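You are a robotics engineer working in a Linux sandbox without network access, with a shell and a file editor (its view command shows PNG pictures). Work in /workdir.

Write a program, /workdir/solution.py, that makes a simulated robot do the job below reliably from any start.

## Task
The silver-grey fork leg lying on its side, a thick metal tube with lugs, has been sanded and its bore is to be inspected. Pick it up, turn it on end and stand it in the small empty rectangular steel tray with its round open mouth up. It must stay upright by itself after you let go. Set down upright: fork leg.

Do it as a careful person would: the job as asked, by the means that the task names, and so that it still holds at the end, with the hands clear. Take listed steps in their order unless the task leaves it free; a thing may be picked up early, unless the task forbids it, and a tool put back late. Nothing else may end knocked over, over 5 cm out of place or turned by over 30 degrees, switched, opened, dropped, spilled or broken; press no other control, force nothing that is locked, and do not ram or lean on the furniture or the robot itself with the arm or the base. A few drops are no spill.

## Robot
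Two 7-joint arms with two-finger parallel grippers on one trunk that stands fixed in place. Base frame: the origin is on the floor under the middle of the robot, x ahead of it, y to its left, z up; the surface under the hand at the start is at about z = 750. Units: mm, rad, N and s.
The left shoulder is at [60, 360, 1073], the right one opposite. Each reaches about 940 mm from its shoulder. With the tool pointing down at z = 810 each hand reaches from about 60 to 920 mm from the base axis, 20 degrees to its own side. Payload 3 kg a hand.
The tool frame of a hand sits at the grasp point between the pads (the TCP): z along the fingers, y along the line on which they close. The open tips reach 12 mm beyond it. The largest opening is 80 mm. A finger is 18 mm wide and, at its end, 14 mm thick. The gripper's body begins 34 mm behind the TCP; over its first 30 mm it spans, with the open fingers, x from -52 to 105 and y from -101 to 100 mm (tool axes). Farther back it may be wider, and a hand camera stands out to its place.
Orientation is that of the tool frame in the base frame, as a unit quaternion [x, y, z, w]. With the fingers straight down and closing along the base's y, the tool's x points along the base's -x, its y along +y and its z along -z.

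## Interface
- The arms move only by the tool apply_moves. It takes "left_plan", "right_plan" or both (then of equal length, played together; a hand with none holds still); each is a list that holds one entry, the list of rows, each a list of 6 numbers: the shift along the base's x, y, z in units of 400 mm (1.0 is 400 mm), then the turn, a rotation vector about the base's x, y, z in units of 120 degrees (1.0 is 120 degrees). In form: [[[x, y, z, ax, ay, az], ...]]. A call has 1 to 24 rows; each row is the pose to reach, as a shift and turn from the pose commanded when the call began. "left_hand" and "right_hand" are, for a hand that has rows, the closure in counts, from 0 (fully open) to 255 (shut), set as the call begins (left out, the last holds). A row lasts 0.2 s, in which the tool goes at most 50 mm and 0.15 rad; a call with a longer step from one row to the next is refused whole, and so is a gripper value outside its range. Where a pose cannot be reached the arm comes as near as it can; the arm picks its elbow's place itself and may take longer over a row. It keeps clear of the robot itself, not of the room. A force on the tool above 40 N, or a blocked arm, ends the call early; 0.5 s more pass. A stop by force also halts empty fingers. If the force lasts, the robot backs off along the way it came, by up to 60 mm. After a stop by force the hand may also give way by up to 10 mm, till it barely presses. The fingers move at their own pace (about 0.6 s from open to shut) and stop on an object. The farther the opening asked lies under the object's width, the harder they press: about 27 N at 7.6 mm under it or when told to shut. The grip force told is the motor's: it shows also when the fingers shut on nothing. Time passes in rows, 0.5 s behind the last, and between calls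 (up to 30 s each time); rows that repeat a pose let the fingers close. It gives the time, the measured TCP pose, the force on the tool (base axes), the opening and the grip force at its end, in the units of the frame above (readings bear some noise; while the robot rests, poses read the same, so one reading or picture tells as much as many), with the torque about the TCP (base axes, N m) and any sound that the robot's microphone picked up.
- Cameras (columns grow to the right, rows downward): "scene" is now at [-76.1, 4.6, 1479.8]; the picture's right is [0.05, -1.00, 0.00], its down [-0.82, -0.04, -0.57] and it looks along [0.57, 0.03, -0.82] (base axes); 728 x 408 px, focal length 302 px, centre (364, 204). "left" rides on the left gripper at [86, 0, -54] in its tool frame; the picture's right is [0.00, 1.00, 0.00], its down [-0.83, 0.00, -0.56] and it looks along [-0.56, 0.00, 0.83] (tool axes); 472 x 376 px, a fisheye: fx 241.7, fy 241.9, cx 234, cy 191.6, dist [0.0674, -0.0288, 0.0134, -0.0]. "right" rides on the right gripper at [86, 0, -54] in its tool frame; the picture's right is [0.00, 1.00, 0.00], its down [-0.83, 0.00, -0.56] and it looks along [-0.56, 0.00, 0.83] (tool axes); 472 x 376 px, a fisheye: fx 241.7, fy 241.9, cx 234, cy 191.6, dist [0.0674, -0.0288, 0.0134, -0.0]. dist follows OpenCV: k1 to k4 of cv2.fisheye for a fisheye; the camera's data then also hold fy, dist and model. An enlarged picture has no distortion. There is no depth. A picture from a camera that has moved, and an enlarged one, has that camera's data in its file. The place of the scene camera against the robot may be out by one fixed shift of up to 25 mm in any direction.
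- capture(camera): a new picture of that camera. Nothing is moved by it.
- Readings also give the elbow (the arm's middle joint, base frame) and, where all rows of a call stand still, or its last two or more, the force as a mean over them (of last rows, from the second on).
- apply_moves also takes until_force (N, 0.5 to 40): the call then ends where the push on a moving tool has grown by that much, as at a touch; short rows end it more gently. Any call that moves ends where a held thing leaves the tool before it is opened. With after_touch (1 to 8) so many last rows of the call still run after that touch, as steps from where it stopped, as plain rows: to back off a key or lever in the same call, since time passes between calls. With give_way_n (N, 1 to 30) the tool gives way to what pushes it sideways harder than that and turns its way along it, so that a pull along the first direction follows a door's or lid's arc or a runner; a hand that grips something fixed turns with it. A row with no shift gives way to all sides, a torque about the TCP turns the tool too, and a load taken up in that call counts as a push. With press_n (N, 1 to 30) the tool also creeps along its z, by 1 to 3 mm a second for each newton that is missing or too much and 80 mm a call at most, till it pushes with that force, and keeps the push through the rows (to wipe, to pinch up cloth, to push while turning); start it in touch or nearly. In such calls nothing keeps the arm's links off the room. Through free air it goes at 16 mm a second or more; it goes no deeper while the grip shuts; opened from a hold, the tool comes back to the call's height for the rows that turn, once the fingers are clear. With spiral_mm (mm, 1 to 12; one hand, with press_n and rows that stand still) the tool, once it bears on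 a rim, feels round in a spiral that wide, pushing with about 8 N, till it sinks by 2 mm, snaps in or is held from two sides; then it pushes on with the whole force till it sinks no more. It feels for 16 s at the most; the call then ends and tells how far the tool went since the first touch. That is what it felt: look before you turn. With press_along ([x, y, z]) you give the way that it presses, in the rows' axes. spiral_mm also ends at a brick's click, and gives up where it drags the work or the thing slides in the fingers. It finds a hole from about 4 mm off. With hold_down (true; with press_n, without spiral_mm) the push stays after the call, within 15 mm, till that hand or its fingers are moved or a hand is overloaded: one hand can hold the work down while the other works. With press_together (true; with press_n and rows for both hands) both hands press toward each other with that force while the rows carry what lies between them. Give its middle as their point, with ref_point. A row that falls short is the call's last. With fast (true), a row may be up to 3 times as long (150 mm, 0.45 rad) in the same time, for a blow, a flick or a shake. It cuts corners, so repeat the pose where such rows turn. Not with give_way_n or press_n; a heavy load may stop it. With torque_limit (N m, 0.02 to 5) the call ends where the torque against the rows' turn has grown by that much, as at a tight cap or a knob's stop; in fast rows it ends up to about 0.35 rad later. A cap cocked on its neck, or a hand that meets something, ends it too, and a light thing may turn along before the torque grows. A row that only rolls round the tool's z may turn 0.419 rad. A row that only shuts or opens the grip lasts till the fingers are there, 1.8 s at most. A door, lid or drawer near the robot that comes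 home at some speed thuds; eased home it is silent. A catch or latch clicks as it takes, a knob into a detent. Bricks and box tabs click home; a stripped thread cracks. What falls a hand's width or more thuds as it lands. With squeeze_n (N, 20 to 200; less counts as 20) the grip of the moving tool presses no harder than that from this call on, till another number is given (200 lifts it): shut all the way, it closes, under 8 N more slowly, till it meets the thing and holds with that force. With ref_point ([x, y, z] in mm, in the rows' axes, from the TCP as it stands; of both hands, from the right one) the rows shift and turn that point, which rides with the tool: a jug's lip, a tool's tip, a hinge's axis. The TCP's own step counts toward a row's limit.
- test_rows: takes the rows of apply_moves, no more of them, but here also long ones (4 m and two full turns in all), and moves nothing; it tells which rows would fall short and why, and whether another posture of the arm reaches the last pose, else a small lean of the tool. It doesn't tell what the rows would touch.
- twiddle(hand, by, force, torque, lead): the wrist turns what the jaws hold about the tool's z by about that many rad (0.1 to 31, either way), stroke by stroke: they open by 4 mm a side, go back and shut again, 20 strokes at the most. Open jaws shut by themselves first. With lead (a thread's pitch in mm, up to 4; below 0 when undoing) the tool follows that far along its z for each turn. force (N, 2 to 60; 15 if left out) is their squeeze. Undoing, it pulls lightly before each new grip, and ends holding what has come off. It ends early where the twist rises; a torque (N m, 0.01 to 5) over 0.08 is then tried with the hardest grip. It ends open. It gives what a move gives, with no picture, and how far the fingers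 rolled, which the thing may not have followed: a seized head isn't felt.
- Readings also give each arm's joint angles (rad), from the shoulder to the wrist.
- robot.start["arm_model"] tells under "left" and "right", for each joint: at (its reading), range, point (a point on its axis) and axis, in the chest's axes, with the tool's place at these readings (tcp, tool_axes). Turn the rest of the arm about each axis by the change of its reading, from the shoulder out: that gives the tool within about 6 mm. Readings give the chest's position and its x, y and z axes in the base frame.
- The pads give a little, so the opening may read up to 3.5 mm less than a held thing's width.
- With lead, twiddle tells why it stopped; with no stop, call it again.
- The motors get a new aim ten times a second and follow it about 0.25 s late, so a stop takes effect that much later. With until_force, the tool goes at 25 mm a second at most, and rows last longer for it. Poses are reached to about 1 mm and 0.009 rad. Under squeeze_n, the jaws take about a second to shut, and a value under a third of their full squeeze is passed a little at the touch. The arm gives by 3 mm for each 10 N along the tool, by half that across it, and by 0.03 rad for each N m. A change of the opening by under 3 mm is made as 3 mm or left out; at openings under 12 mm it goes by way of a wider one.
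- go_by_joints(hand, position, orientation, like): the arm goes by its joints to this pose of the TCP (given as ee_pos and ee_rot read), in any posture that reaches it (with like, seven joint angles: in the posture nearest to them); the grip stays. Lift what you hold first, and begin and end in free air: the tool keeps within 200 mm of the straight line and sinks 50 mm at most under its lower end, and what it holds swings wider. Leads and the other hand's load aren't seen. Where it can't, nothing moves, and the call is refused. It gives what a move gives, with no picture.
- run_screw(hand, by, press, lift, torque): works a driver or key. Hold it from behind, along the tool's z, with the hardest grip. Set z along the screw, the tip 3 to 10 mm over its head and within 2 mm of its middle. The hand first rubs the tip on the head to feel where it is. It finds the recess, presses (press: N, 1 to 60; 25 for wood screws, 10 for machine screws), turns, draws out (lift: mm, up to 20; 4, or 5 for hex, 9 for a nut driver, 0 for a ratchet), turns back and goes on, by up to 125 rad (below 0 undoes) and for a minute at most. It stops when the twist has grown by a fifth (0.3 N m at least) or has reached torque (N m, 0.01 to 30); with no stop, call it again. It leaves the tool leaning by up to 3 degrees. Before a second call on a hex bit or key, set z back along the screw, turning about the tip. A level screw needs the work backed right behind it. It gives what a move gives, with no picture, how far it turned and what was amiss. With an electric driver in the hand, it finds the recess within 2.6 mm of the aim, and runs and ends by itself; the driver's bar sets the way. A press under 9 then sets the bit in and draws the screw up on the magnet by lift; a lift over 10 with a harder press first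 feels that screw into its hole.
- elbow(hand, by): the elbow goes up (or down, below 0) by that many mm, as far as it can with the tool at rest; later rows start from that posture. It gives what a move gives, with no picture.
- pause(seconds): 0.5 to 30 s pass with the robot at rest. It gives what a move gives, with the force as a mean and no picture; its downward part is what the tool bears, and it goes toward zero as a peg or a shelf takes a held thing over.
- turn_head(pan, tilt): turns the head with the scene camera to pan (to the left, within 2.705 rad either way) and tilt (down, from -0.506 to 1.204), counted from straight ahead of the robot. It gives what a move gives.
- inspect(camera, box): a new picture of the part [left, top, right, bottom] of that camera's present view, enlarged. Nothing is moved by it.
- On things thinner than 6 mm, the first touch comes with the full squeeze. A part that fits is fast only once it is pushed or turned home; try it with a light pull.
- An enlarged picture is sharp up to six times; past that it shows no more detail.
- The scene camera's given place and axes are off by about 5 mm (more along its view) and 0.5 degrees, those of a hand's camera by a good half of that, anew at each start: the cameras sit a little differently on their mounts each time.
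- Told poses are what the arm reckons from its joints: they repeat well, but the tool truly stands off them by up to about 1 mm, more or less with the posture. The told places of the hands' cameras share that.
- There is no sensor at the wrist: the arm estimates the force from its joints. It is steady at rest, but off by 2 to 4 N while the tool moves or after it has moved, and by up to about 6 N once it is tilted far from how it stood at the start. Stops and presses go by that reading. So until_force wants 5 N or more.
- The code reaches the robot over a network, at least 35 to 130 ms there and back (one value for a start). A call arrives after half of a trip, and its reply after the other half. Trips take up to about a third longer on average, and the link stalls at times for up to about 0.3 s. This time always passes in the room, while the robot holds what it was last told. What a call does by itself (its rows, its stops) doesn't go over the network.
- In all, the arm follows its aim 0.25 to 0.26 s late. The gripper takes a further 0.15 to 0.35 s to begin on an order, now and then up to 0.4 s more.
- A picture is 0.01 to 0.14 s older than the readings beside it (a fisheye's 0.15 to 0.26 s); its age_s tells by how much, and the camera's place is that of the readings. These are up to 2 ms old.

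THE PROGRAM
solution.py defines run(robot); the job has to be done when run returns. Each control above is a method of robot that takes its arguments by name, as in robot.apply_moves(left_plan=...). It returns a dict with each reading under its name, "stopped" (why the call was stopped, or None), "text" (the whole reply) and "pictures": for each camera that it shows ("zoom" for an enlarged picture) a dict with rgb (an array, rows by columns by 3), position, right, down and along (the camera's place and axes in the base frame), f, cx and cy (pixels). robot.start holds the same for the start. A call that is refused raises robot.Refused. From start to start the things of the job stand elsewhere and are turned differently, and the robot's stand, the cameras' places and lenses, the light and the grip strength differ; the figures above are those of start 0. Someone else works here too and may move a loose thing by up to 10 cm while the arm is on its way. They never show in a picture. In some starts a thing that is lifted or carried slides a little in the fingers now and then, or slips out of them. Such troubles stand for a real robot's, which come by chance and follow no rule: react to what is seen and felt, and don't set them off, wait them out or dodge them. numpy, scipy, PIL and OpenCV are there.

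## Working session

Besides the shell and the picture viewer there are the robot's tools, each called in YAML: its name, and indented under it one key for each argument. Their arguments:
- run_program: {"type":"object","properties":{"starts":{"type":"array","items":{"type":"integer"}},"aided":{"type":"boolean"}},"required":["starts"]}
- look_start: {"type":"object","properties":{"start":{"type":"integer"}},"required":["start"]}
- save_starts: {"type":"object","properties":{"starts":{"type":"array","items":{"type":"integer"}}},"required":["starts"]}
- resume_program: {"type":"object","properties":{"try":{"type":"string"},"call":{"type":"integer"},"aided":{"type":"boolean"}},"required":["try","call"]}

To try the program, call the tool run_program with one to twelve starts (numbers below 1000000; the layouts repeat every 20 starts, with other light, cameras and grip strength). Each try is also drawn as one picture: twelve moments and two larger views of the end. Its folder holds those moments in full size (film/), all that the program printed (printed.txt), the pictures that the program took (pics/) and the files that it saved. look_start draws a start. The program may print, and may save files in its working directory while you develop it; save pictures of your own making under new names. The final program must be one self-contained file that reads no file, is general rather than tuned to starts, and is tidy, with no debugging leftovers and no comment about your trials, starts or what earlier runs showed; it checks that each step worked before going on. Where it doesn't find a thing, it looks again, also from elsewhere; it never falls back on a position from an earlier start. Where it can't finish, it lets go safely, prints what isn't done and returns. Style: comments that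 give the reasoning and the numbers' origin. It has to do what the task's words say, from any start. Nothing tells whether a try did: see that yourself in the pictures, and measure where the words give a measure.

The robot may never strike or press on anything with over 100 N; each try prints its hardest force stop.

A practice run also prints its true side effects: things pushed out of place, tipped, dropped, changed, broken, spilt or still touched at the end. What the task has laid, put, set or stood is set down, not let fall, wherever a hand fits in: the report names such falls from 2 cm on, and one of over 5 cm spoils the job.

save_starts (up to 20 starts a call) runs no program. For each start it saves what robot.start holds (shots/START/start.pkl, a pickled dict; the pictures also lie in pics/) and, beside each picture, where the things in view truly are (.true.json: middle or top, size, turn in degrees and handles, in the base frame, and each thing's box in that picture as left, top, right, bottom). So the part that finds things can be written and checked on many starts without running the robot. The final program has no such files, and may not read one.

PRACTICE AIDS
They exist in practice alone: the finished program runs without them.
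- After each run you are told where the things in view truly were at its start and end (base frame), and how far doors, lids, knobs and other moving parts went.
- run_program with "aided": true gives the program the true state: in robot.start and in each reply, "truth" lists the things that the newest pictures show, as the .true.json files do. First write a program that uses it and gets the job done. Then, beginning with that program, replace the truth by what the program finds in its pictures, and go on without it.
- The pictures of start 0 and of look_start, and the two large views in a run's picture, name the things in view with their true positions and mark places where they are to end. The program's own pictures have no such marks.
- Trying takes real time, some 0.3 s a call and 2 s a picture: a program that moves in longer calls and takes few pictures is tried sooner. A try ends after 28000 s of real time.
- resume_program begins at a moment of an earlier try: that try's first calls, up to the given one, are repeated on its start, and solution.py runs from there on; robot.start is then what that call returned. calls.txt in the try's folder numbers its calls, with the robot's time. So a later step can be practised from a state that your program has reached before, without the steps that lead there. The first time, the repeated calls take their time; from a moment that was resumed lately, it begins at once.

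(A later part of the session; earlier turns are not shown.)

run_program:
  starts: [0]
  aided: true

```text
start 0: the program ran to its end; ended at 13 s after 13 calls; force stops 0; side effects: none; picture: runs/002_start0/film.png
truly, at the start (base frame, mm): fork leg middle [775.0, 146.0, 772.0], turned -103.0 degrees; small steel tray top [490.0, -219.0, 754.0], turned -15.0 degrees; small steel tray middle [490.0, -219.0, 766.0], turned -15.0 degrees; 14 mm socket middle [723.0, 418.0, 769.0], turned -90.0 degrees; red screwdriver middle [677.0, 480.0, 770.0], turned -32.0 degrees; blue pliers middle [773.0, 492.0, 764.0], turned 16.0 degrees; club hammer middle [812.0, 557.0, 789.0], turned -163.0 degrees; blue pliers handle middle [750.0, 507.0, 763.0], turned to 0.0 degrees (shut 0.0, open 30.0); T-handle socket wrench middle [788.0, 477.0, 765.0], turned -149.0 degrees; wrench battery middle [742.0, -410.0, 784.0], turned -133.0 degrees; ratchet handle middle [729.0, 572.0, 804.0], turned -165.0 degrees; tool tray middle [794.0, 523.0, 775.0], turned -143.0 degrees; emery cloth strip middle [864.0, 55.0, 757.0], its own corners [[798.0, 98.0, 757.0], [906.0, -9.0, 756.0], [927.0, 9.0, 757.0], [819.0, 116.0, 757.0]], 100% lying open; 10 mm spanner middle [837.0, 493.0, 756.0], turned -143.0 degrees; round red rag middle [871.0, 44.0, 753.0], its own corners [[777.0, 88.0, 753.0], [829.0, -47.0, 753.0], [961.0, 2.0, 753.0], [915.0, 137.0, 753.0]], 100% lying open; 12 mm spanner middle [819.0, 519.0, 756.0], turned -142.0 degrees
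truly, at the end (base frame, mm): fork leg middle [775.0, 146.0, 772.0], turned -103.0 degrees; small steel tray top [490.0, -219.0, 754.0], turned -15.0 degrees; small steel tray middle [490.0, -219.0, 766.0], turned -15.0 degrees; emery cloth strip middle [864.0, 55.0, 757.0], its own corners [[798.0, 98.0, 757.0], [906.0, -9.0, 756.0], [927.0, 9.0, 757.0], [819.0, 116.0, 757.0]], 100% lying open; round red rag middle [871.0, 44.0, 753.0], its own corners [[777.0, 88.0, 753.0], [829.0, -47.0, 753.0], [961.0, 2.0, 753.0], [915.0, 137.0, 753.0]], 100% lying open; 14 mm socket middle [723.0, 418.0, 769.0], turned -90.0 degrees; wrench battery middle [742.0, -410.0, 784.0], turned -133.0 degrees; T-handle socket wrench middle [788.0, 477.0, 765.0], turned -149.0 degrees; blue pliers middle [773.0, 492.0, 764.0], turned 16.0 degrees
truly, parts that move: blue pliers handle turns from 0 (shut) to 30 (open) degrees: 0 at the start, 0 to 0 on the way, 0 at the end
 [4.189, -2.269]
chest position: [-0.0, -0.4, 1072.9]
chest axes: [[1.0, 0.0001, 0.0], [-0.0001, 1.0, 0.0003], [0.0, -0.0003, 1.0]]
head pan, tilt: [0.052, 0.965]
clock: 8.4
left_ee_pos: [759.7, 146.8, 929.3]
left_ee_rot: [0.708, 0.706, 0.003, 0.0]
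left_ft_force: [1.0, 1.0, -1.2]
left_moment: [0.05, 0.18, -0.01]
left_finger_gap: 79.9
left_grip_force: 0.2
left_joint angles: [0.026, 0.75, 0.37, 1.377, -0.291, 1.065, -1.126]
left_elbow: [331.2, 323.0, 1252.2]
right_ee_pos: [525.8, -217.1, 1078.4]
right_ee_rot: [0.001, 1.0, -0.001, 0.0]
right_ft_force: [0.1, -0.5, 0.8]
right_moment: [0.22, -0.02, 0.04]
right_finger_gap: 79.9
right_grip_force: 0.0
right_joint angles: [0.201, -0.185, 0.093, 2.26, 0.019, 1.066, 0.284]
right_elbow: [80.0, -348.0, 1399.0]
left joints allow a turn about the tool's z of: [2.793, -3.491]
chest position: [-0.0, -0.0, 1072.9]
chest axes: [[1.0, 0.0, 0.0], [0.0, 1.0, -0.0001], [0.0, 0.0001, 1.0]]
head pan, tilt: [0.052, 0.965]
clock: 11.7
left_ee_pos: [759.8, 146.2, 1049.6]
left_ee_rot: [-0.004, 1.0, -0.002, -0.002]
left_ft_force: [0.2, -0.3, -0.9]
left_moment: [0.07, -0.02, 0.11]
left_finger_gap: 79.9
left_grip_force: 0.1
left_joint angles: [0.208, 0.63, 0.129, 1.216, -0.073, 1.304, 0.34]
left_elbow: [304.9, 298.1, 1280.1]
right_ee_pos: [525.9, -217.1, 1078.4]
right_ee_rot: [0.001, 1.0, -0.001, 0.0]
right_ft_force: [0.5, 0.2, 0.0]
right_moment: [0.22, -0.06, 0.07]
right_finger_gap: 79.9
right_grip_force: 0.1
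right_joint angles: [0.201, -0.185, 0.093, 2.26, 0.019, 1.066, 0.284]
right_elbow: [80.0, -348.0, 1399.0]
left joints allow a turn about the tool's z of: [4.189, -1.92]
chest position: [0.1, -0.1, 1072.9]
chest axes: [[1.0, 0.0, -0.0001], [0.0, 1.0, 0.0], [0.0001, 0.0, 1.0]]
head pan, tilt: [0.052, 0.965]
clock: 12.9
left_ee_pos: [759.9, 146.2, 1050.0]
left_ee_rot: [-0.003, 1.0, -0.002, -0.002]
left_ft_force: [0.4, -0.1, -0.5]
left_moment: [0.07, 0.03, 0.09]
left_finger_gap: 79.9
left_grip_force: 0.1
left_joint angles: [0.206, 0.63, 0.131, 1.215, -0.075, 1.304, 0.337]
left_elbow: [304.9, 298.1, 1280.1]
right_ee_pos: [525.8, -217.1, 1078.4]
right_ee_rot: [0.001, 1.0, 0.0, 0.0]
right_ft_force: [0.4, 0.2, 0.1]
right_moment: [0.21, -0.07, 0.06]
right_finger_gap: 79.9
right_grip_force: 0.1
right_joint angles: [0.201, -0.185, 0.093, 2.26, 0.019, 1.066, 0.284]
right_elbow: [80.0, -348.0, 1399.0]
chest position: [-0.0, -0.1, 1072.9]
chest axes: [[1.0, 0.0, 0.0], [0.0, 1.0, 0.0], [0.0, 0.0, 1.0]]
head pan, tilt: [0.169, 0.698] dict_keys([])
```

```bash
cd /workdir; ls runs/002_start0 runs/002_start0/pics; head -c 2500 runs/002_start0/printed.txt; grep -n "position" runs/002_start0/printed.txt | grep -v chest; cat runs/002_start0/calls.txt | cut -c1-200
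```

```text
runs/002_start0:
calls.txt
film
film.png
pics
printed.txt
solution.py

runs/002_start0/pics:
000_left.json
000_left.png
000_right.json
000_right.png
000_scene.json
000_scene.png
001_zoom.json
001_zoom.png
003_left.json
003_left.png
004_zoom.json
004_zoom.png
006_zoom.json
006_zoom.png
009_zoom.json
009_zoom.png
011_zoom.json
011_zoom.png
015_zoom.json
015_zoom.png
5.44 times; it has an f, cx and cy of its own
{'position': array([ -76. ,    4.6, 1479.8]), 'right': array([ 0.0527, -0.9986,  0.    ]), 'down': array([-0.8207, -0.0433, -0.5697]), 'along': array([ 0.5689,  0.03  , -0.8219]), 'f': 1641.1, 'cx': 467.4, 'cy': 674.6, 'age_s': 0.031, 'rgb': (408, 728, 3)}
clock: 1.6
left_ee_pos: [700.3, 145.8, 980.0]
left_ee_rot: [0.0, 1.0, 0.001, -0.002]
left_ft_force: [0.3, 0.6, 0.7]
left_moment: [-0.01, -0.01, 0.09]
left_finger_gap: 79.9
left_grip_force: 0.1
left_joint angles: [0.216, 0.476, 0.126, 1.644, -0.068, 1.03, 0.363]
left_elbow: [270.0, 303.1, 1315.9]
right_ee_pos: [525.6, -217.2, 1078.5]
right_ee_rot: [0.001, 1.0, -0.001, 0.001]
right_ft_force: [-0.5, 0.1, 1.2]
right_moment: [0.2, -0.25, -0.09]
right_finger_gap: 79.9
right_grip_force: 0.1
right_joint angles: [0.201, -0.187, 0.093, 2.26, 0.017, 1.066, 0.284]
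right_elbow: [80.0, -348.0, 1399.0]
left joints allow a turn about the tool's z of: [4.363, -1.92]
chest position: [-0.2, -0.0, 1072.9]
chest axes: [[1.0, -0.0001, 0.0002], [0.0001, 1.0, -0.0001], [-0.0002, 0.0001, 1.0]]
head pan, tilt: [0.052, 0.965] dict_keys([])
taken
{'position': array([ 614.1,  145.5, 1033.9]), 'right': array([9.0e-04, 1.0e+00, 1.3e-03]), 'down': array([ 0.8292, -0.0015,  0.559 ]), 'along': array([ 5.590e-01,  7.000e-04, -8.292e-01]), 'f': 248.8, 'cx': 233.9, 'cy': 254.1, 'age_s': 0.179, 'rgb': (472, 472, 3)}
clock: 3.1
left_ee_pos: [700.2, 20.0, 900.6]
left_ee_rot: [-0.001, 1.0, -0.002, 0.002]
left_ft_force: [0.8, -0.6, -0.5]
left_moment: [0.11, 0.0, 0.0]
left_finger_gap: 79.9
left_grip_force: 0.1
left_joint angles: [0.38, 0.733, 0.14, 1.438, -0.112, 0.976, 0.55]
left_elbow: [307.9, 247.8, 1253.0]
right_ee_pos: [525.7, -217.2, 1078.4]
right_ee_rot: [0.001, 1.0, -0.001, 0.0]
right_ft_force: [0.0, -0.5, 0.7]
right_moment: [0.29, -0.06, -0.09]
right_finger_gap: 79.9
right_grip_force: 0.1
right_joint angles: [0.201, -0.187, 0.093, 2.26, 0.019, 1.066, 0.284]
right_elbow: [80.0, -348.0, 1399.0]
left joints allow a turn about the tool's z of: [4.538, -1.745]
chest position: [-0.1, -0.0, 1072.9]
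chest axes: [[1.0, 0.0, 0.0001], [0.0, 1.0, -0.0001], [-0.0001, 0.0001, 1.0]]
head pan, tilt: [0.052, 0.965]
clock: 5.2
left_ee_pos: [760.1, 279.8, 899.9]
left_ee_rot: [0.002, 1.0, 0.0, 0.002]
left_ft_force: [0.1, -0.8, -0.7]
left_moment: [0.09, 0.02, 0.01]
left_finger_gap: 79.9
left_grip_force: 0.0
left_joint angles: [0.049, 0.665, 0.08, 1.552, -0.063, 0.925, 0.145]
left_elbow: [318.9, 341.0, 1271.2]
rig2:{'position': array([ -76. ,    4.6, 1479.8]), 'right': array([ 0.0527, -0.9986,  0.    ]), 'down': array([-0.8207, -0.0433, -0.5697]), 'along': array([ 0.5689,  0.03  , -0.8219]), 'f': 1641.1, 'cx': 467.4, 'cy': 674.6, 'age_s': 0.031, 'rgb': (408, 728, 3)}
25:{'position': array([ 614.1,  145.5, 1033.9]), 'right': array([9.0e-04, 1.0e+00, 1.3e-03]), 'down': array([ 0.8292, -0.0015,  0.559 ]), 'along': array([ 5.590e-01,  7.000e-04, -8.292e-01]), 'f': 248.8, 'cx': 233.9, 'cy': 254.1, 'age_s': 0.179, 'rgb': (472, 472, 3)}
1 0.1 s inspect
2 1.6 s apply_moves
3 1.7 s capture
4 1.8 s inspect
5 3.1 s apply_moves
6 3.2 s inspect
7 5.2 s apply_moves
8 5.2 s inspect
9 8.4 s apply_moves
10 8.5 s inspect
11 11.7 s apply_moves
12 12.9 s turn_head
13 12.9 s inspect
```

View /workdir/runs/002_start0/pics/001_zoom.png

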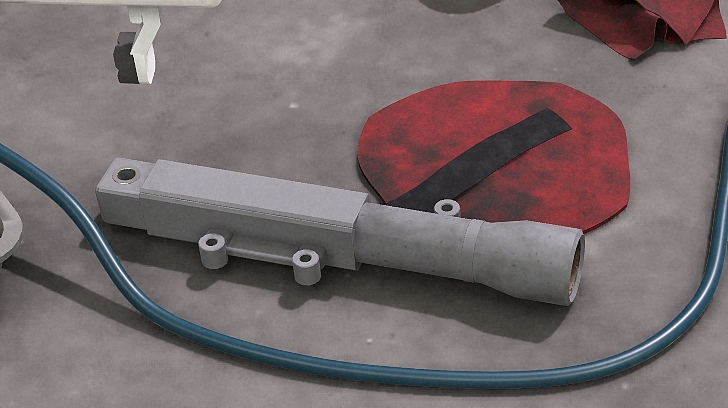

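```bash
cd /workdir; python3 -c "
from PIL import Image
im=Image.new('RGB',(472*3,472*2))
for i,n in enumerate(['003_left','004_zoom','006_zoom','009_zoom','011_zoom']):
    a=Image.open(f'runs/002_start0/pics/{n}.png'); print(a.size)
    im.paste(a,((i%3)*472,(i//3)*472))
im.save('work/a.png')
"
```

```text
(472, 376)
(472, 472)
(472, 472)
(472, 472)
(472, 472)
```

View /workdir/work/a.png

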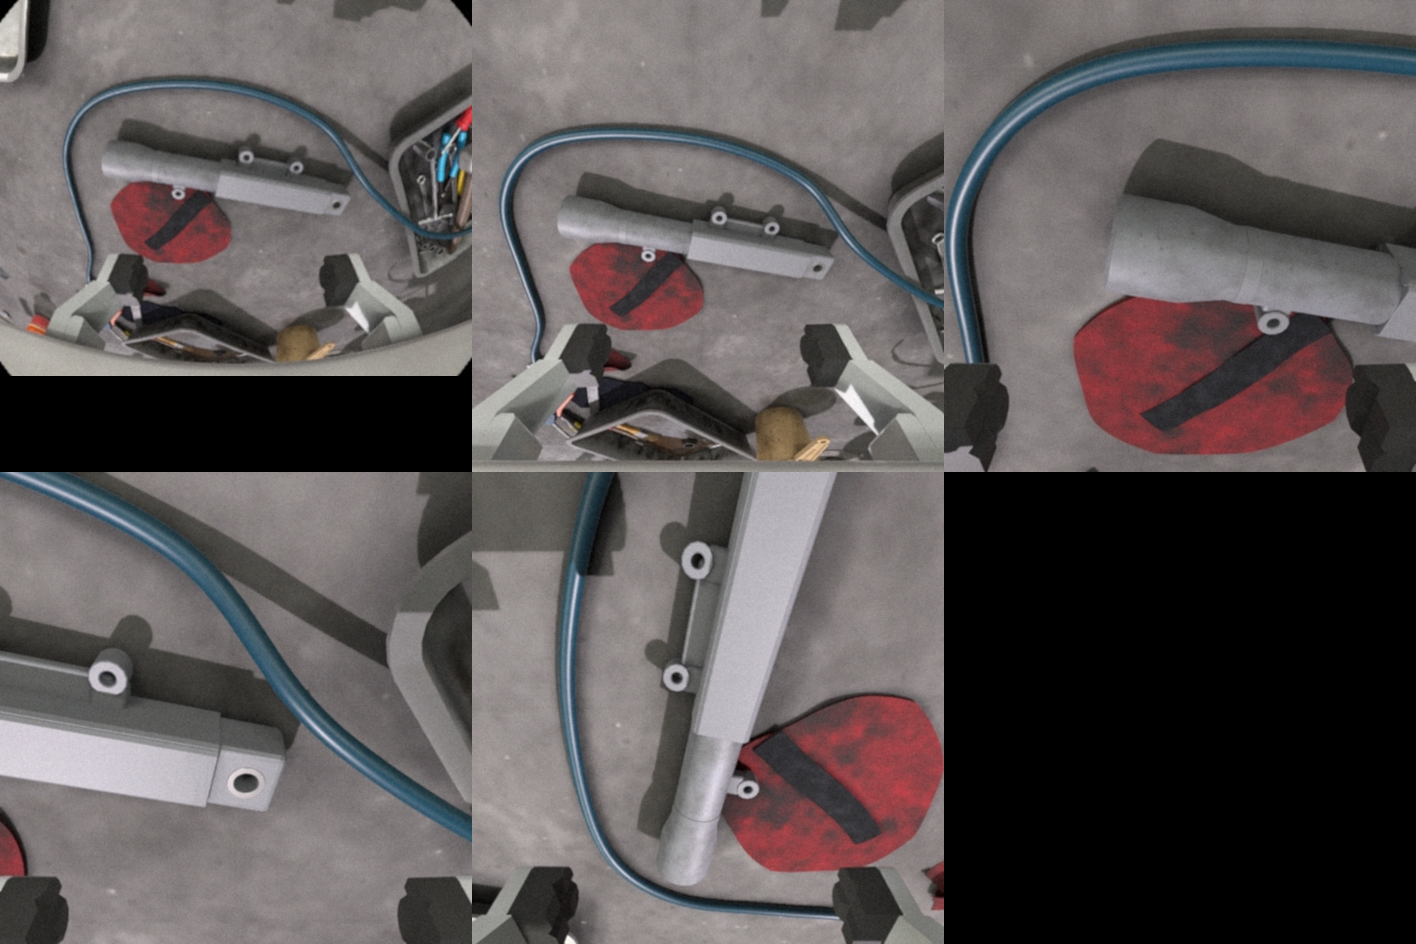

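```bash
cd /workdir; cat > work/util.py <<'EOF'
import numpy as np, json, cv2
from PIL import Image
def load(path):
    d=json.load(open(path+'.json'))
    for k in ('position','right','down','along','dist'):
        if k in d: d[k]=np.array(d[k],float)
    d['rgb']=np.array(Image.open(path+'.png').convert('RGB'))
    return d
def project(c,P):
    q=(np.asarray(P,float)-c['position'])@np.array([c['right'],c['down'],c['along']]).T
    if c.get('model')=='fisheye':
        r=np.hypot(q[...,0],q[...,1])+1e-9; th=np.arctan2(r,q[...,2]); k=c['dist']; t2=th*th
        td=th*(1+t2*(k[0]+t2*(k[1]+t2*(k[2]+t2*k[3]))))
        return np.stack([c['cx']+c['f']*td*q[...,0]/r, c['cy']+c['fy']*td*q[...,1]/r],-1)
    return np.stack([c['cx']+c['f']*q[...,0]/q[...,2], c['cy']+c['f']*q[...,1]/q[...,2]],-1)
def ortho(c,o,u,v,ur,vr,s):
    a=np.arange(ur[0],ur[1],s); b=np.arange(vr[0],vr[1],s)
    P=np.array(o)+a[None,:,None]*np.array(u)+b[:,None,None]*np.array(v)
    uv=project(c,P).astype(np.float32)-0.5
    return cv2.remap(c['rgb'],uv[...,0],uv[...,1],cv2.INTER_CUBIC)
EOF
cat > work/t1.py <<'EOF'
import sys; sys.path.insert(0,'work')
from util import *
a=np.radians(-103); u=np.array([np.cos(a),np.sin(a),0]); v=np.array([np.sin(a),-np.cos(a),0])
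o=np.array([775,146,794.])-162*u
ims=[]
for n in ['001_zoom','004_zoom','011_zoom']:
    c=load('runs/002_start0/pics/'+n)
    im=ortho(c,o,u,v,(-20,345),(-55,55),0.25).copy()
    for x in range(0,340,20):
        cv2.line(im,(int((x+20)*4),0),(int((x+20)*4),12),(255,255,0),1); cv2.putText(im,str(x),(int((x+20)*4)-8,26),0,0.4,(255,255,0))
    for y in range(-40,41,20):
        cv2.line(im,(0,int((y+55)*4)),(14,int((y+55)*4)),(255,255,0),1);cv2.putText(im,str(y),(16,int((y+55)*4)+4),0,0.4,(255,255,0))
    ims.append(im)
Image.fromarray(np.vstack(ims)).save('work/a.png')
EOF
python3 work/t1.py
```

```text
(no output)
```

View /workdir/work/a.png

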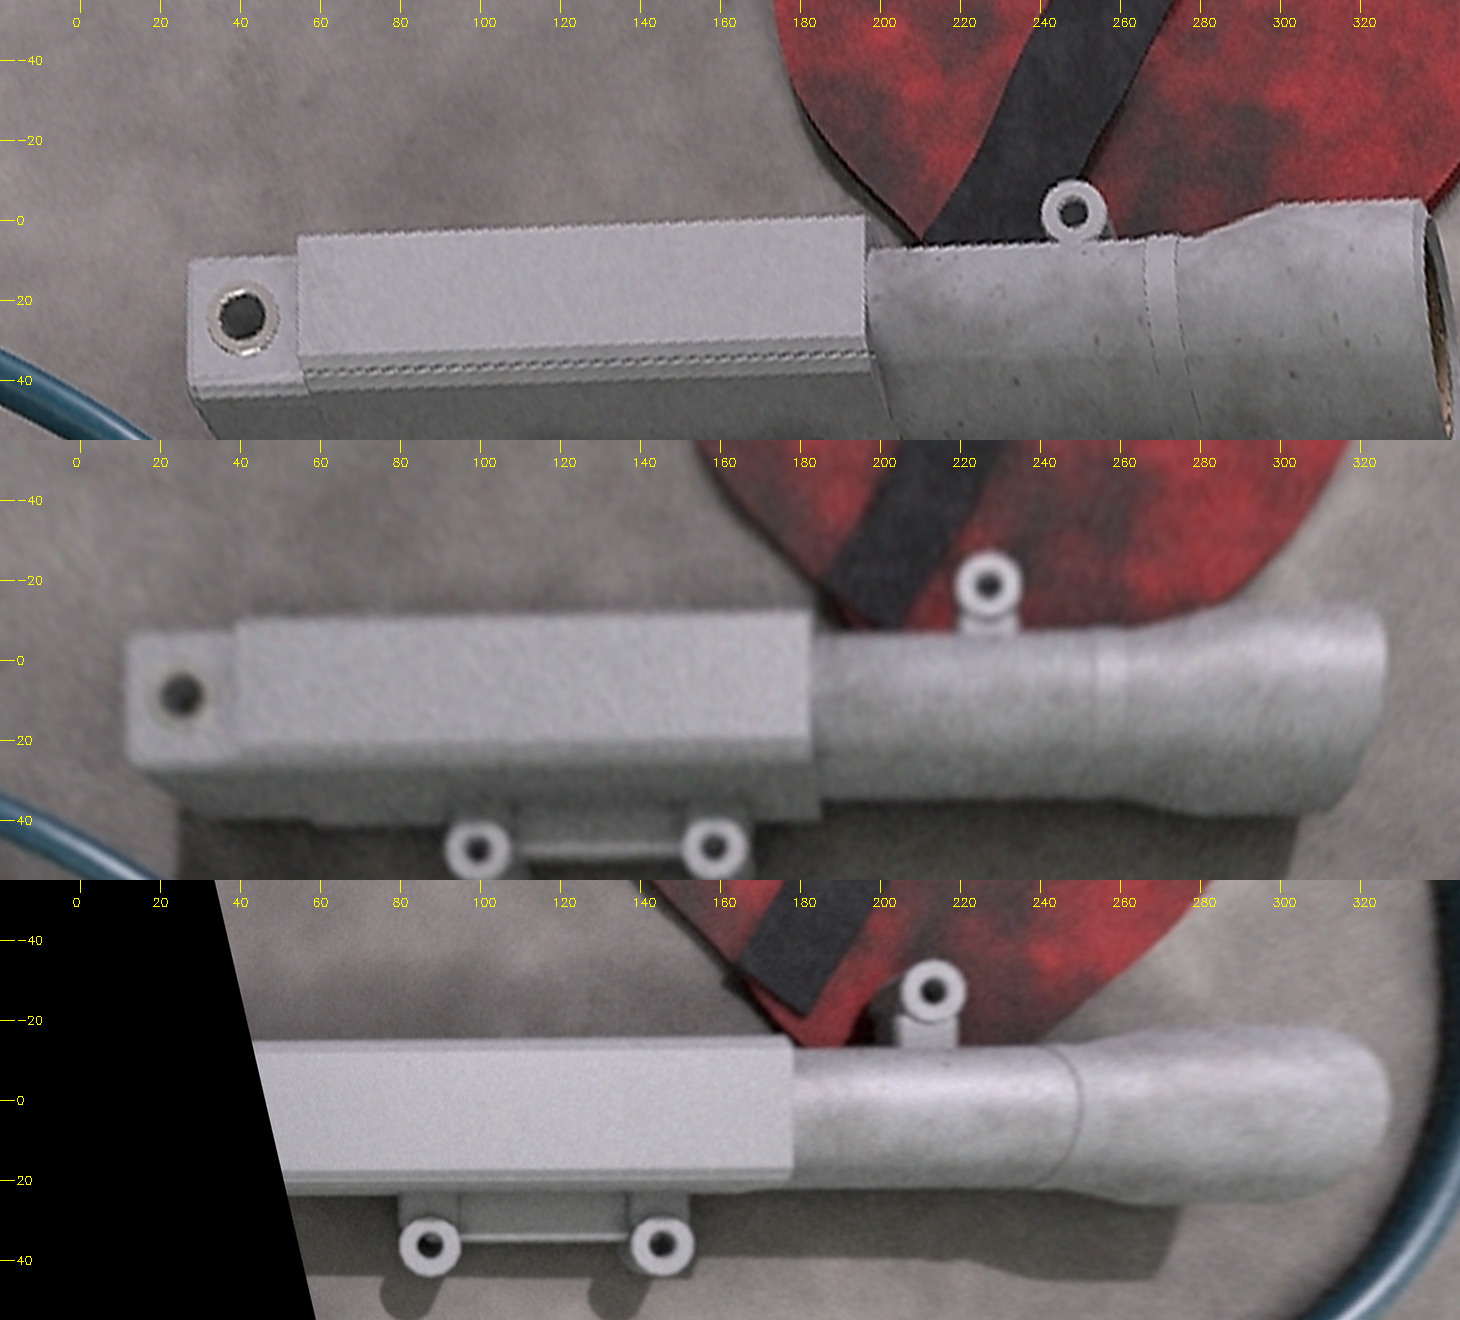

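```bash
cd /workdir; cat > solution.py <<'EOF'
import numpy as np, pickle
from scipy.spatial.transform import Rotation as Rot
class B: pass
S=B()
def show(tag,r,h='left'):
    print(tag,'t',r['clock'],r[h+'_ee_pos'],'F',r[h+'_ft_force'],'M',r[h+'_moment'],'gap',r[h+'_finger_gap'],r[h+'_grip_force'],'q',r[h+'_joint angles'],r['stopped'])
def leg(r):
    for t in r.get('truth',[]):
        if t['name']=='fork leg': return t
def move(robot, hand, p, R, step=40, ang=0.13, hold=0, **kw):
    st=S.st
    p0=np.array(st[hand+'_ee_pos']); R0=Rot.from_quat(st[hand+'_ee_rot'])
    d=np.array(p)-p0; rv=(R*R0.inv()).as_rotvec()
    n=int(max(np.ceil(np.linalg.norm(d)/step),np.ceil(np.linalg.norm(rv)/ang),1))
    n=min(n,24-hold)
    rows=[list(d*(i+1)/n/400)+list(rv*(i+1)/n/np.radians(120)) for i in range(n)]
    rows+= [rows[-1]]*hold
    S.st=robot.apply_moves(**{hand+'_plan':[rows]},**kw)
    show('mv',S.st,hand)
    return S.st
def px(c,P):
    q=(np.asarray(P,float)-c['position'])@np.array([c['right'],c['down'],c['along']]).T
    return np.array([c['cx']+c['f']*q[0]/q[2], c['cy']+c['f']*q[1]/q[2]])
def zoom(robot,P,w=125):
    c=robot.capture(camera='scene')['pictures']['scene']
    u=px(c,P); h=w*408/728
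    r=robot.inspect(camera='scene',box=[int(u[0]-w/2),int(u[1]-h/2),int(u[0]+w/2),int(u[1]+h/2)])
    print(leg(r))
def run(robot):
    S.st=robot.start
    t=leg(robot.start)
    a=np.radians(t['yaw']); u=np.array([np.cos(a),np.sin(a),0]); v=np.array([np.sin(a),-np.cos(a),0])
    o=np.array(t['centre'])-162*u-4*v
    Z=np.array([0,0,1.])
    R=Rot.from_matrix(np.array([u,np.cross(-Z,u),-Z]).T)
    move(robot,'right',[450,-550,1150],Rot.from_quat([0,1,0,0]))
    g=o+168*u; g[2]=772
    move(robot,'left',g+Z*150,R)
    robot.capture(camera='left')
    move(robot,'left',g+Z*50,R)
    robot.capture(camera='left')
    move(robot,'left',g,R,step=10,until_force=12,hold=0)
    robot.capture(camera='left'); zoom(robot,g)
    show('p',robot.pause(seconds=1))
    move(robot,'left',g,R,hold=6,left_hand=255)
    robot.capture(camera='left'); zoom(robot,g)
    show('p',robot.pause(seconds=1))
    move(robot,'left',g+Z*60,R,step=10)
    show('p',robot.pause(seconds=1))
    robot.capture(camera='left'); zoom(robot,g+Z*60)
    R2=Rot.from_matrix(np.array([Z,np.cross(u,Z),u]).T)
    move(robot,'left',g+Z*220,R2,ang=0.08)
    show('p',robot.pause(seconds=1))
    robot.capture(camera='left'); zoom(robot,g+Z*220,260)
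    for t in robot.start['truth']:
        if t['name']=='small steel tray' and 'top' in t: T=np.array(t['top'])
    R3=Rot.from_euler('z',30,degrees=True)*R2
    move(robot,'left',T+Z*230,R3,ang=0.08,step=30)
    show('p',robot.pause(seconds=1))
    robot.capture(camera='left'); zoom(robot,T+Z*230,260)
    move(robot,'left',T+Z*185,R3,step=15)
    move(robot,'left',T+Z*150,R3,step=2,until_force=6)
    show('p',robot.pause(seconds=1))
    robot.capture(camera='left'); zoom(robot,T+Z*160,260)
    p=np.array(S.st['left_ee_pos'])
    move(robot,'left',p,R3,hold=6,left_hand=0)
    robot.capture(camera='left'); zoom(robot,T+Z*160,260)
    move(robot,'left',p-R3.apply([0,0,120]),R3,step=15)
    robot.capture(camera='left'); zoom(robot,T+Z*160,260)
EOF
```

```text
(no output)
```

run_program:
  starts: [0]
  aided: true

```text
start 0: the program crashed; ended at 25 s after 25 calls; force stops 0; side effects: none; picture: runs/003_start0/film.png
truly, at the start (base frame, mm): fork leg middle [775.0, 146.0, 772.0], turned -103.0 degrees; small steel tray top [490.0, -219.0, 754.0], turned -15.0 degrees; small steel tray middle [490.0, -219.0, 766.0], turned -15.0 degrees; 14 mm socket middle [723.0, 418.0, 769.0], turned -90.0 degrees; red screwdriver middle [677.0, 480.0, 770.0], turned -32.0 degrees; blue pliers middle [773.0, 492.0, 764.0], turned 16.0 degrees; club hammer middle [812.0, 557.0, 789.0], turned -163.0 degrees; blue pliers handle middle [750.0, 507.0, 763.0], turned to 0.0 degrees (shut 0.0, open 30.0); T-handle socket wrench middle [788.0, 477.0, 765.0], turned -149.0 degrees; wrench battery middle [742.0, -410.0, 784.0], turned -133.0 degrees; ratchet handle middle [729.0, 572.0, 804.0], turned -165.0 degrees; tool tray middle [794.0, 523.0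, 775.0], turned -143.0 degrees; emery cloth strip middle [864.0, 55.0, 757.0], its own corners [[798.0, 98.0, 757.0], [906.0, -9.0, 756.0], [927.0, 9.0, 757.0], [819.0, 116.0, 757.0]], 100% lying open; 10 mm spanner middle [837.0, 493.0, 756.0], turned -143.0 degrees; round red rag middle [871.0, 44.0, 753.0], its own corners [[777.0, 88.0, 753.0], [829.0, -47.0, 753.0], [961.0, 2.0, 753.0], [915.0, 137.0, 753.0]], 100% lying open; 12 mm spanner middle [819.0, 519.0, 756.0], turned -142.0 degrees
truly, at the end (base frame, mm): fork leg middle [782.0, 143.0, 772.0], turned -102.0 degrees; small steel tray top [490.0, -219.0, 754.0], turned -15.0 degrees; emery cloth strip middle [864.0, 55.0, 757.0], its own corners [[798.0, 98.0, 757.0], [906.0, -9.0, 756.0], [927.0, 9.0, 757.0], [819.0, 116.0, 757.0]], 100% lying open; round red rag middle [871.0, 44.0, 753.0], its own corners [[777.0, 88.0, 753.0], [829.0, -47.0, 753.0], [961.0, 2.0, 753.0], [915.0, 137.0, 753.0]], 100% lying open; 14 mm socket middle [723.0, 418.0, 769.0], turned -90.0 degrees; crumpled red rag middle [1041.0, -62.0, 759.0], its own corners [[991.0, -54.0, 755.0], [1026.0, -122.0, 751.0], [1012.0, -91.0, 753.0], [1048.0, 8.0, 769.0]], 50% lying open; T-handle socket wrench middle [788.0, 477.0, 765.0], turned -149.0 degrees; blue pliers middle [773.0, 492.0, 764.0], turned 16.0 degrees; 10 mm spanner middle [837.0, 493.0, 756.0], turned -143.0 degrees; blue pliers handle middle [750.0, 507.0, 763.0], turned to 0.0 degrees (shut 0.0, open 30.0); red screwdriver middle [677.0, 480.0, 770.0], turned -32.0 degrees; tool tray middle [794.0, 523.0, 775.0], turned -143.0 degrees; club hammer middle [812.0, 557.0, 789.0], turned -163.0 degrees
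truly, parts that move: blue pliers handle turns from 0 (shut) to 30 (open) degrees: 0 at the start, 0 to 0 on the way, 0 at the end
.333, 1.031, -0.049, 1.222, 0.049, 0.899, 1.62] stopped in row 5 (left hand): the force on the tool changed by as much as was asked; the commanded pose now lies on the row's line, as far along as the tool got
{'name': 'fork leg', 'centre': [771.0, 147.0, 773.0], 'size': [49.0, 88.0, 324.0], 'yaw': -14.0, 'tilt': 90, 'foot_top_z': [739.0, 807.0]}
p t 10.9 [777.3, 139.5, 780.1] F [0.5, 0.9, 0.8] M [0.13, 0.21, 0.0] gap 79.9 0.2 q [0.333, 1.03, -0.049, 1.223, 0.051, 0.895, 1.618] None
mv t 12.9 [779.2, 138.9, 781.2] F [-4.9, 2.3, 15.0] M [0.29, 0.29, 0.38] gap 42.6 27.0 q [0.332, 1.03, -0.049, 1.225, 0.054, 0.88, 1.621] None
{'name': 'fork leg', 'centre': [782.0, 146.0, 773.0], 'size': [49.0, 88.0, 324.0], 'yaw': -12.0, 'tilt': 90, 'foot_top_z': [740.0, 806.0]}
p t 14.6 [779.2, 138.9, 781.2] F [-4.7, 2.4, 15.3] M [0.25, 0.31, 0.37] gap 42.6 26.4 q [0.332, 1.03, -0.049, 1.225, 0.054, 0.88, 1.623] None
mv t 16.4 [776.3, 139.7, 823.3] F [0.1, 0.4, -1.4] M [0.09, -0.04, 0.03] gap 0.0 20.4 q [0.337, 0.942, -0.052, 1.265, 0.051, 0.937, 1.614] stopped in row 6 (left hand): the held thing left the tool; the commanded pose is now the measured one
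p t 17.9 [776.4, 139.7, 823.2] F [0.2, 0.3, -1.3] M [0.09, -0.03, 0.02] gap 0.0 20.3 q [0.335, 0.942, -0.052, 1.265, 0.051, 0.937, 1.614] None
{'name': 'fork leg', 'centre': [782.0, 143.0, 772.0], 'size': [49.0, 88.0, 324.0], 'yaw': -102.0, 'tilt': 89, 'foot_top_z': [745.0, 799.0]}
mv t 22.8 [777.7, 139.3, 992.2] F [2.7, 0.3, -1.3] M [0.06, 0.02, 0.16] gap 0.0 19.9 q [-0.319, 1.147, 0.616, 1.051, 0.958, 1.529, 1.114] None
p t 24.4 [777.7, 139.2, 991.9] F [2.4, 0.1, -1.5] M [0.05, 0.01, 0.21] gap 0.0 20.3 q [-0.318, 1.148, 0.616, 1.049, 0.958, 1.529, 1.114] None
Traceback (most recent call last):
  File "solution.py", line 54, in run
    robot.capture(camera='left'); zoom(robot,g+Z*220,260)
                                  ~~~~^^^^^^^^^^^^^^^^^^^
  File "solution.py", line 27, in zoom
    r=robot.inspect(camera='scene',box=[int(u[0]-w/2),int(u[1]-h/2),int(u[0]+w/2),int(u[1]+h/2)])
Refused: -14 is not a number from 0 to 408
```

```bash
cd /workdir; head -12 runs/003_start0/printed.txt | cut -c1-260; ls runs/003_start0/pics | grep png; cat > work/mont.py <<'EOF'
import sys
from PIL import Image
out=sys.argv[1]; cols=int(sys.argv[2]); fs=sys.argv[3:]
ims=[Image.open(f).convert('RGB') for f in fs]
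w=max(i.size[0] for i in ims); h=max(i.size[1] for i in ims)
im=Image.new('RGB',(w*cols,h*((len(ims)+cols-1)//cols)))
for k,i in enumerate(ims): im.paste(i,((k%cols)*w,(k//cols)*h))
im.save(out)
EOF
cd runs/003_start0/pics; python3 /workdir/work/mont.py /workdir/work/a.png 2 $(ls *_left.png | sed -n 3,5p) $(ls *zoom.png | head -3)
```

```text
mv t 2.4 [449.4, -550.0, 1150.7] F [1.3, -0.4, -0.2] M [0.11, 0.16, -0.02] gap 79.9 0.0 q [-0.077, -0.419, -0.326, 2.274, -0.134, 1.271, -0.335] None
mv t 5.1 [778.1, 139.6, 923.1] F [0.1, 0.1, -0.8] M [-0.04, 0.01, -0.01] gap 79.9 0.1 q [0.332, 0.806, -0.049, 1.237, 0.037, 1.105, 1.628] None
mv t 6.4 [776.8, 138.7, 821.0] F [0.0, 0.1, -0.8] M [0.07, 0.06, 0.03] gap 79.9 0.0 q [0.33, 0.944, -0.045, 1.271, 0.049, 0.92, 1.618] None
mv t 9.1 [777.1, 139.6, 779.9] F [0.2, 0.7, 1.0] M [0.16, 0.17, 0.0] gap 79.9 0.0 q [0.333, 1.031, -0.049, 1.222, 0.049, 0.899, 1.62] stopped in row 5 (left hand): the force on the tool changed by as much as was asked; the commanded pose now lies on the row's 
{'name': 'fork leg', 'centre': [771.0, 147.0, 773.0], 'size': [49.0, 88.0, 324.0], 'yaw': -14.0, 'tilt': 90, 'foot_top_z': [739.0, 807.0]}
p t 10.9 [777.3, 139.5, 780.1] F [0.5, 0.9, 0.8] M [0.13, 0.21, 0.0] gap 79.9 0.2 q [0.333, 1.03, -0.049, 1.223, 0.051, 0.895, 1.618] None
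mv t 12.9 [779.2, 138.9, 781.2] F [-4.9, 2.3, 15.0] M [0.29, 0.29, 0.38] gap 42.6 27.0 q [0.332, 1.03, -0.049, 1.225, 0.054, 0.88, 1.621] None
{'name': 'fork leg', 'centre': [782.0, 146.0, 773.0], 'size': [49.0, 88.0, 324.0], 'yaw': -12.0, 'tilt': 90, 'foot_top_z': [740.0, 806.0]}
p t 14.6 [779.2, 138.9, 781.2] F [-4.7, 2.4, 15.3] M [0.25, 0.31, 0.37] gap 42.6 26.4 q [0.332, 1.03, -0.049, 1.225, 0.054, 0.88, 1.623] None
mv t 16.4 [776.3, 139.7, 823.3] F [0.1, 0.4, -1.4] M [0.09, -0.04, 0.03] gap 0.0 20.4 q [0.337, 0.942, -0.052, 1.265, 0.051, 0.937, 1.614] stopped in row 6 (left hand): the held thing left the tool; the commanded pose is now the measured one
p t 17.9 [776.4, 139.7, 823.2] F [0.2, 0.3, -1.3] M [0.09, -0.03, 0.02] gap 0.0 20.3 q [0.335, 0.942, -0.052, 1.265, 0.051, 0.937, 1.614] None
{'name': 'fork leg', 'centre': [782.0, 143.0, 772.0], 'size': [49.0, 88.0, 324.0], 'yaw': -102.0, 'tilt': 89, 'foot_top_z': [745.0, 799.0]}
000_left.png
000_right.png
000_scene.png
004_left.png
006_left.png
008_left.png
009_scene.png
010_zoom.png
013_left.png
014_scene.png
015_zoom.png
019_left.png
021_scene.png
022_zoom.png
026_left.png
027_scene.png
```

View /workdir/work/a.png

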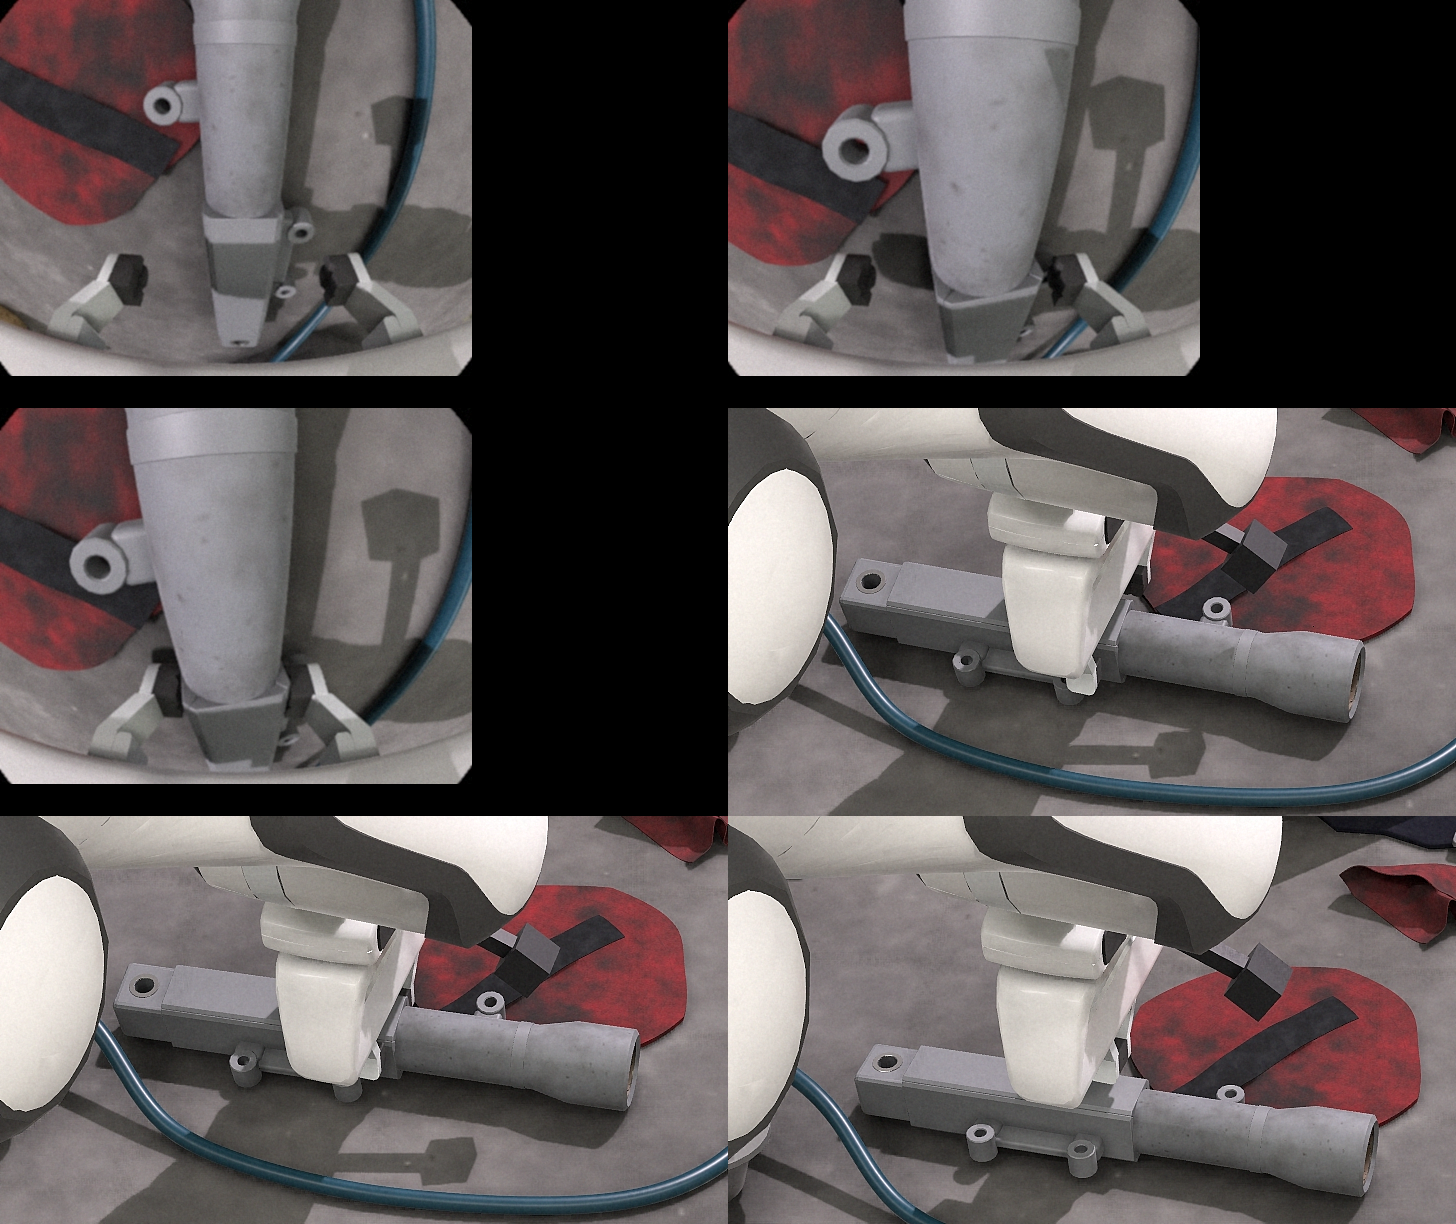

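```bash
cd /workdir; cat > solution.py <<'EOF'
import numpy as np, pickle
from scipy.spatial.transform import Rotation as Rot
class B: pass
S=B()
def show(tag,r,h='left'):
    print(tag,'t',r['clock'],r[h+'_ee_pos'],'F',r[h+'_ft_force'],'M',r[h+'_moment'],'gap',r[h+'_finger_gap'],r[h+'_grip_force'],'q',r[h+'_joint angles'],r['stopped'])
def leg(r):
    for t in r.get('truth',[]):
        if t['name']=='fork leg': return t
def move(robot, hand, p, R, step=40, ang=0.13, hold=0, **kw):
    st=S.st
    p0=np.array(st[hand+'_ee_pos']); R0=Rot.from_quat(st[hand+'_ee_rot'])
    d=np.array(p)-p0; rv=(R*R0.inv()).as_rotvec()
    n=int(max(np.ceil(np.linalg.norm(d)/step),np.ceil(np.linalg.norm(rv)/ang),1))
    n=min(n,24-hold)
    rows=[list(d*(i+1)/n/400)+list(rv*(i+1)/n/np.radians(120)) for i in range(n)]
    rows+= [rows[-1]]*hold
    S.st=robot.apply_moves(**{hand+'_plan':[rows]},**kw)
    show('mv',S.st,hand)
    return S.st
def px(c,P):
    q=(np.asarray(P,float)-c['position'])@np.array([c['right'],c['down'],c['along']]).T
    return np.array([c['cx']+c['f']*q[0]/q[2], c['cy']+c['f']*q[1]/q[2]])
def zoom(robot,P,w=125):
    c=robot.capture(camera='scene')['pictures']['scene']
    u=px(c,P); h=w*408/728
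    r=robot.inspect(camera='scene',box=[int(u[0]-w/2),int(u[1]-h/2),int(u[0]+w/2),int(u[1]+h/2)])
    print(leg(r))
def run(robot):
    S.st=robot.start
    t=leg(robot.start)
    a=np.radians(t['yaw']); u=np.array([np.cos(a),np.sin(a),0]); v=np.array([np.sin(a),-np.cos(a),0])
    o=np.array(t['centre'])-162*u-4*v
    Z=np.array([0,0,1.])
    down=Rot.from_quat([0,1,0,0])
    S.st=robot.turn_head(pan=0,tilt=0.75)
    def view(hand,target,yaw,dist,tilt=0):
        R=Rot.from_euler('z',yaw,degrees=True)*Rot.from_euler('y',tilt,degrees=True)*down
        p=target-R.apply(np.array([86,0,-54])+dist*np.array([-.56,0,.83]))
        move(robot,hand,p,R,hold=1)
        robot.capture(camera=hand)
        robot.inspect(camera=hand,box=[124,70,344,290])
    for s,yaw,dist,tilt in [(80,0,190,0),(240,0,190,0),(162,0,330,0),(162,0,330,25),(240,-90,200,0),(90,-90,200,0),(120,-170,240,0),(230,-170,240,0),(162,-60,260,0),(162,30,260,0),(240,80,220,0),(100,80,220,0),(0,80,220,0)]:
        view('left',o+s*u,yaw,dist,tilt)
    move(robot,'left',[500,400,1150],down)
    zoom(robot,o+162*u)
    T=np.array([490,-219,760.])
    zoom(robot,T,150)
    for yaw,dist,tilt in [(0,400,0),(0,400,30),(80,400,0),(-80,400,0),(-170,400,0)]:
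        view('right',T,yaw,dist,tilt)
EOF
```

```text
(no output)
```

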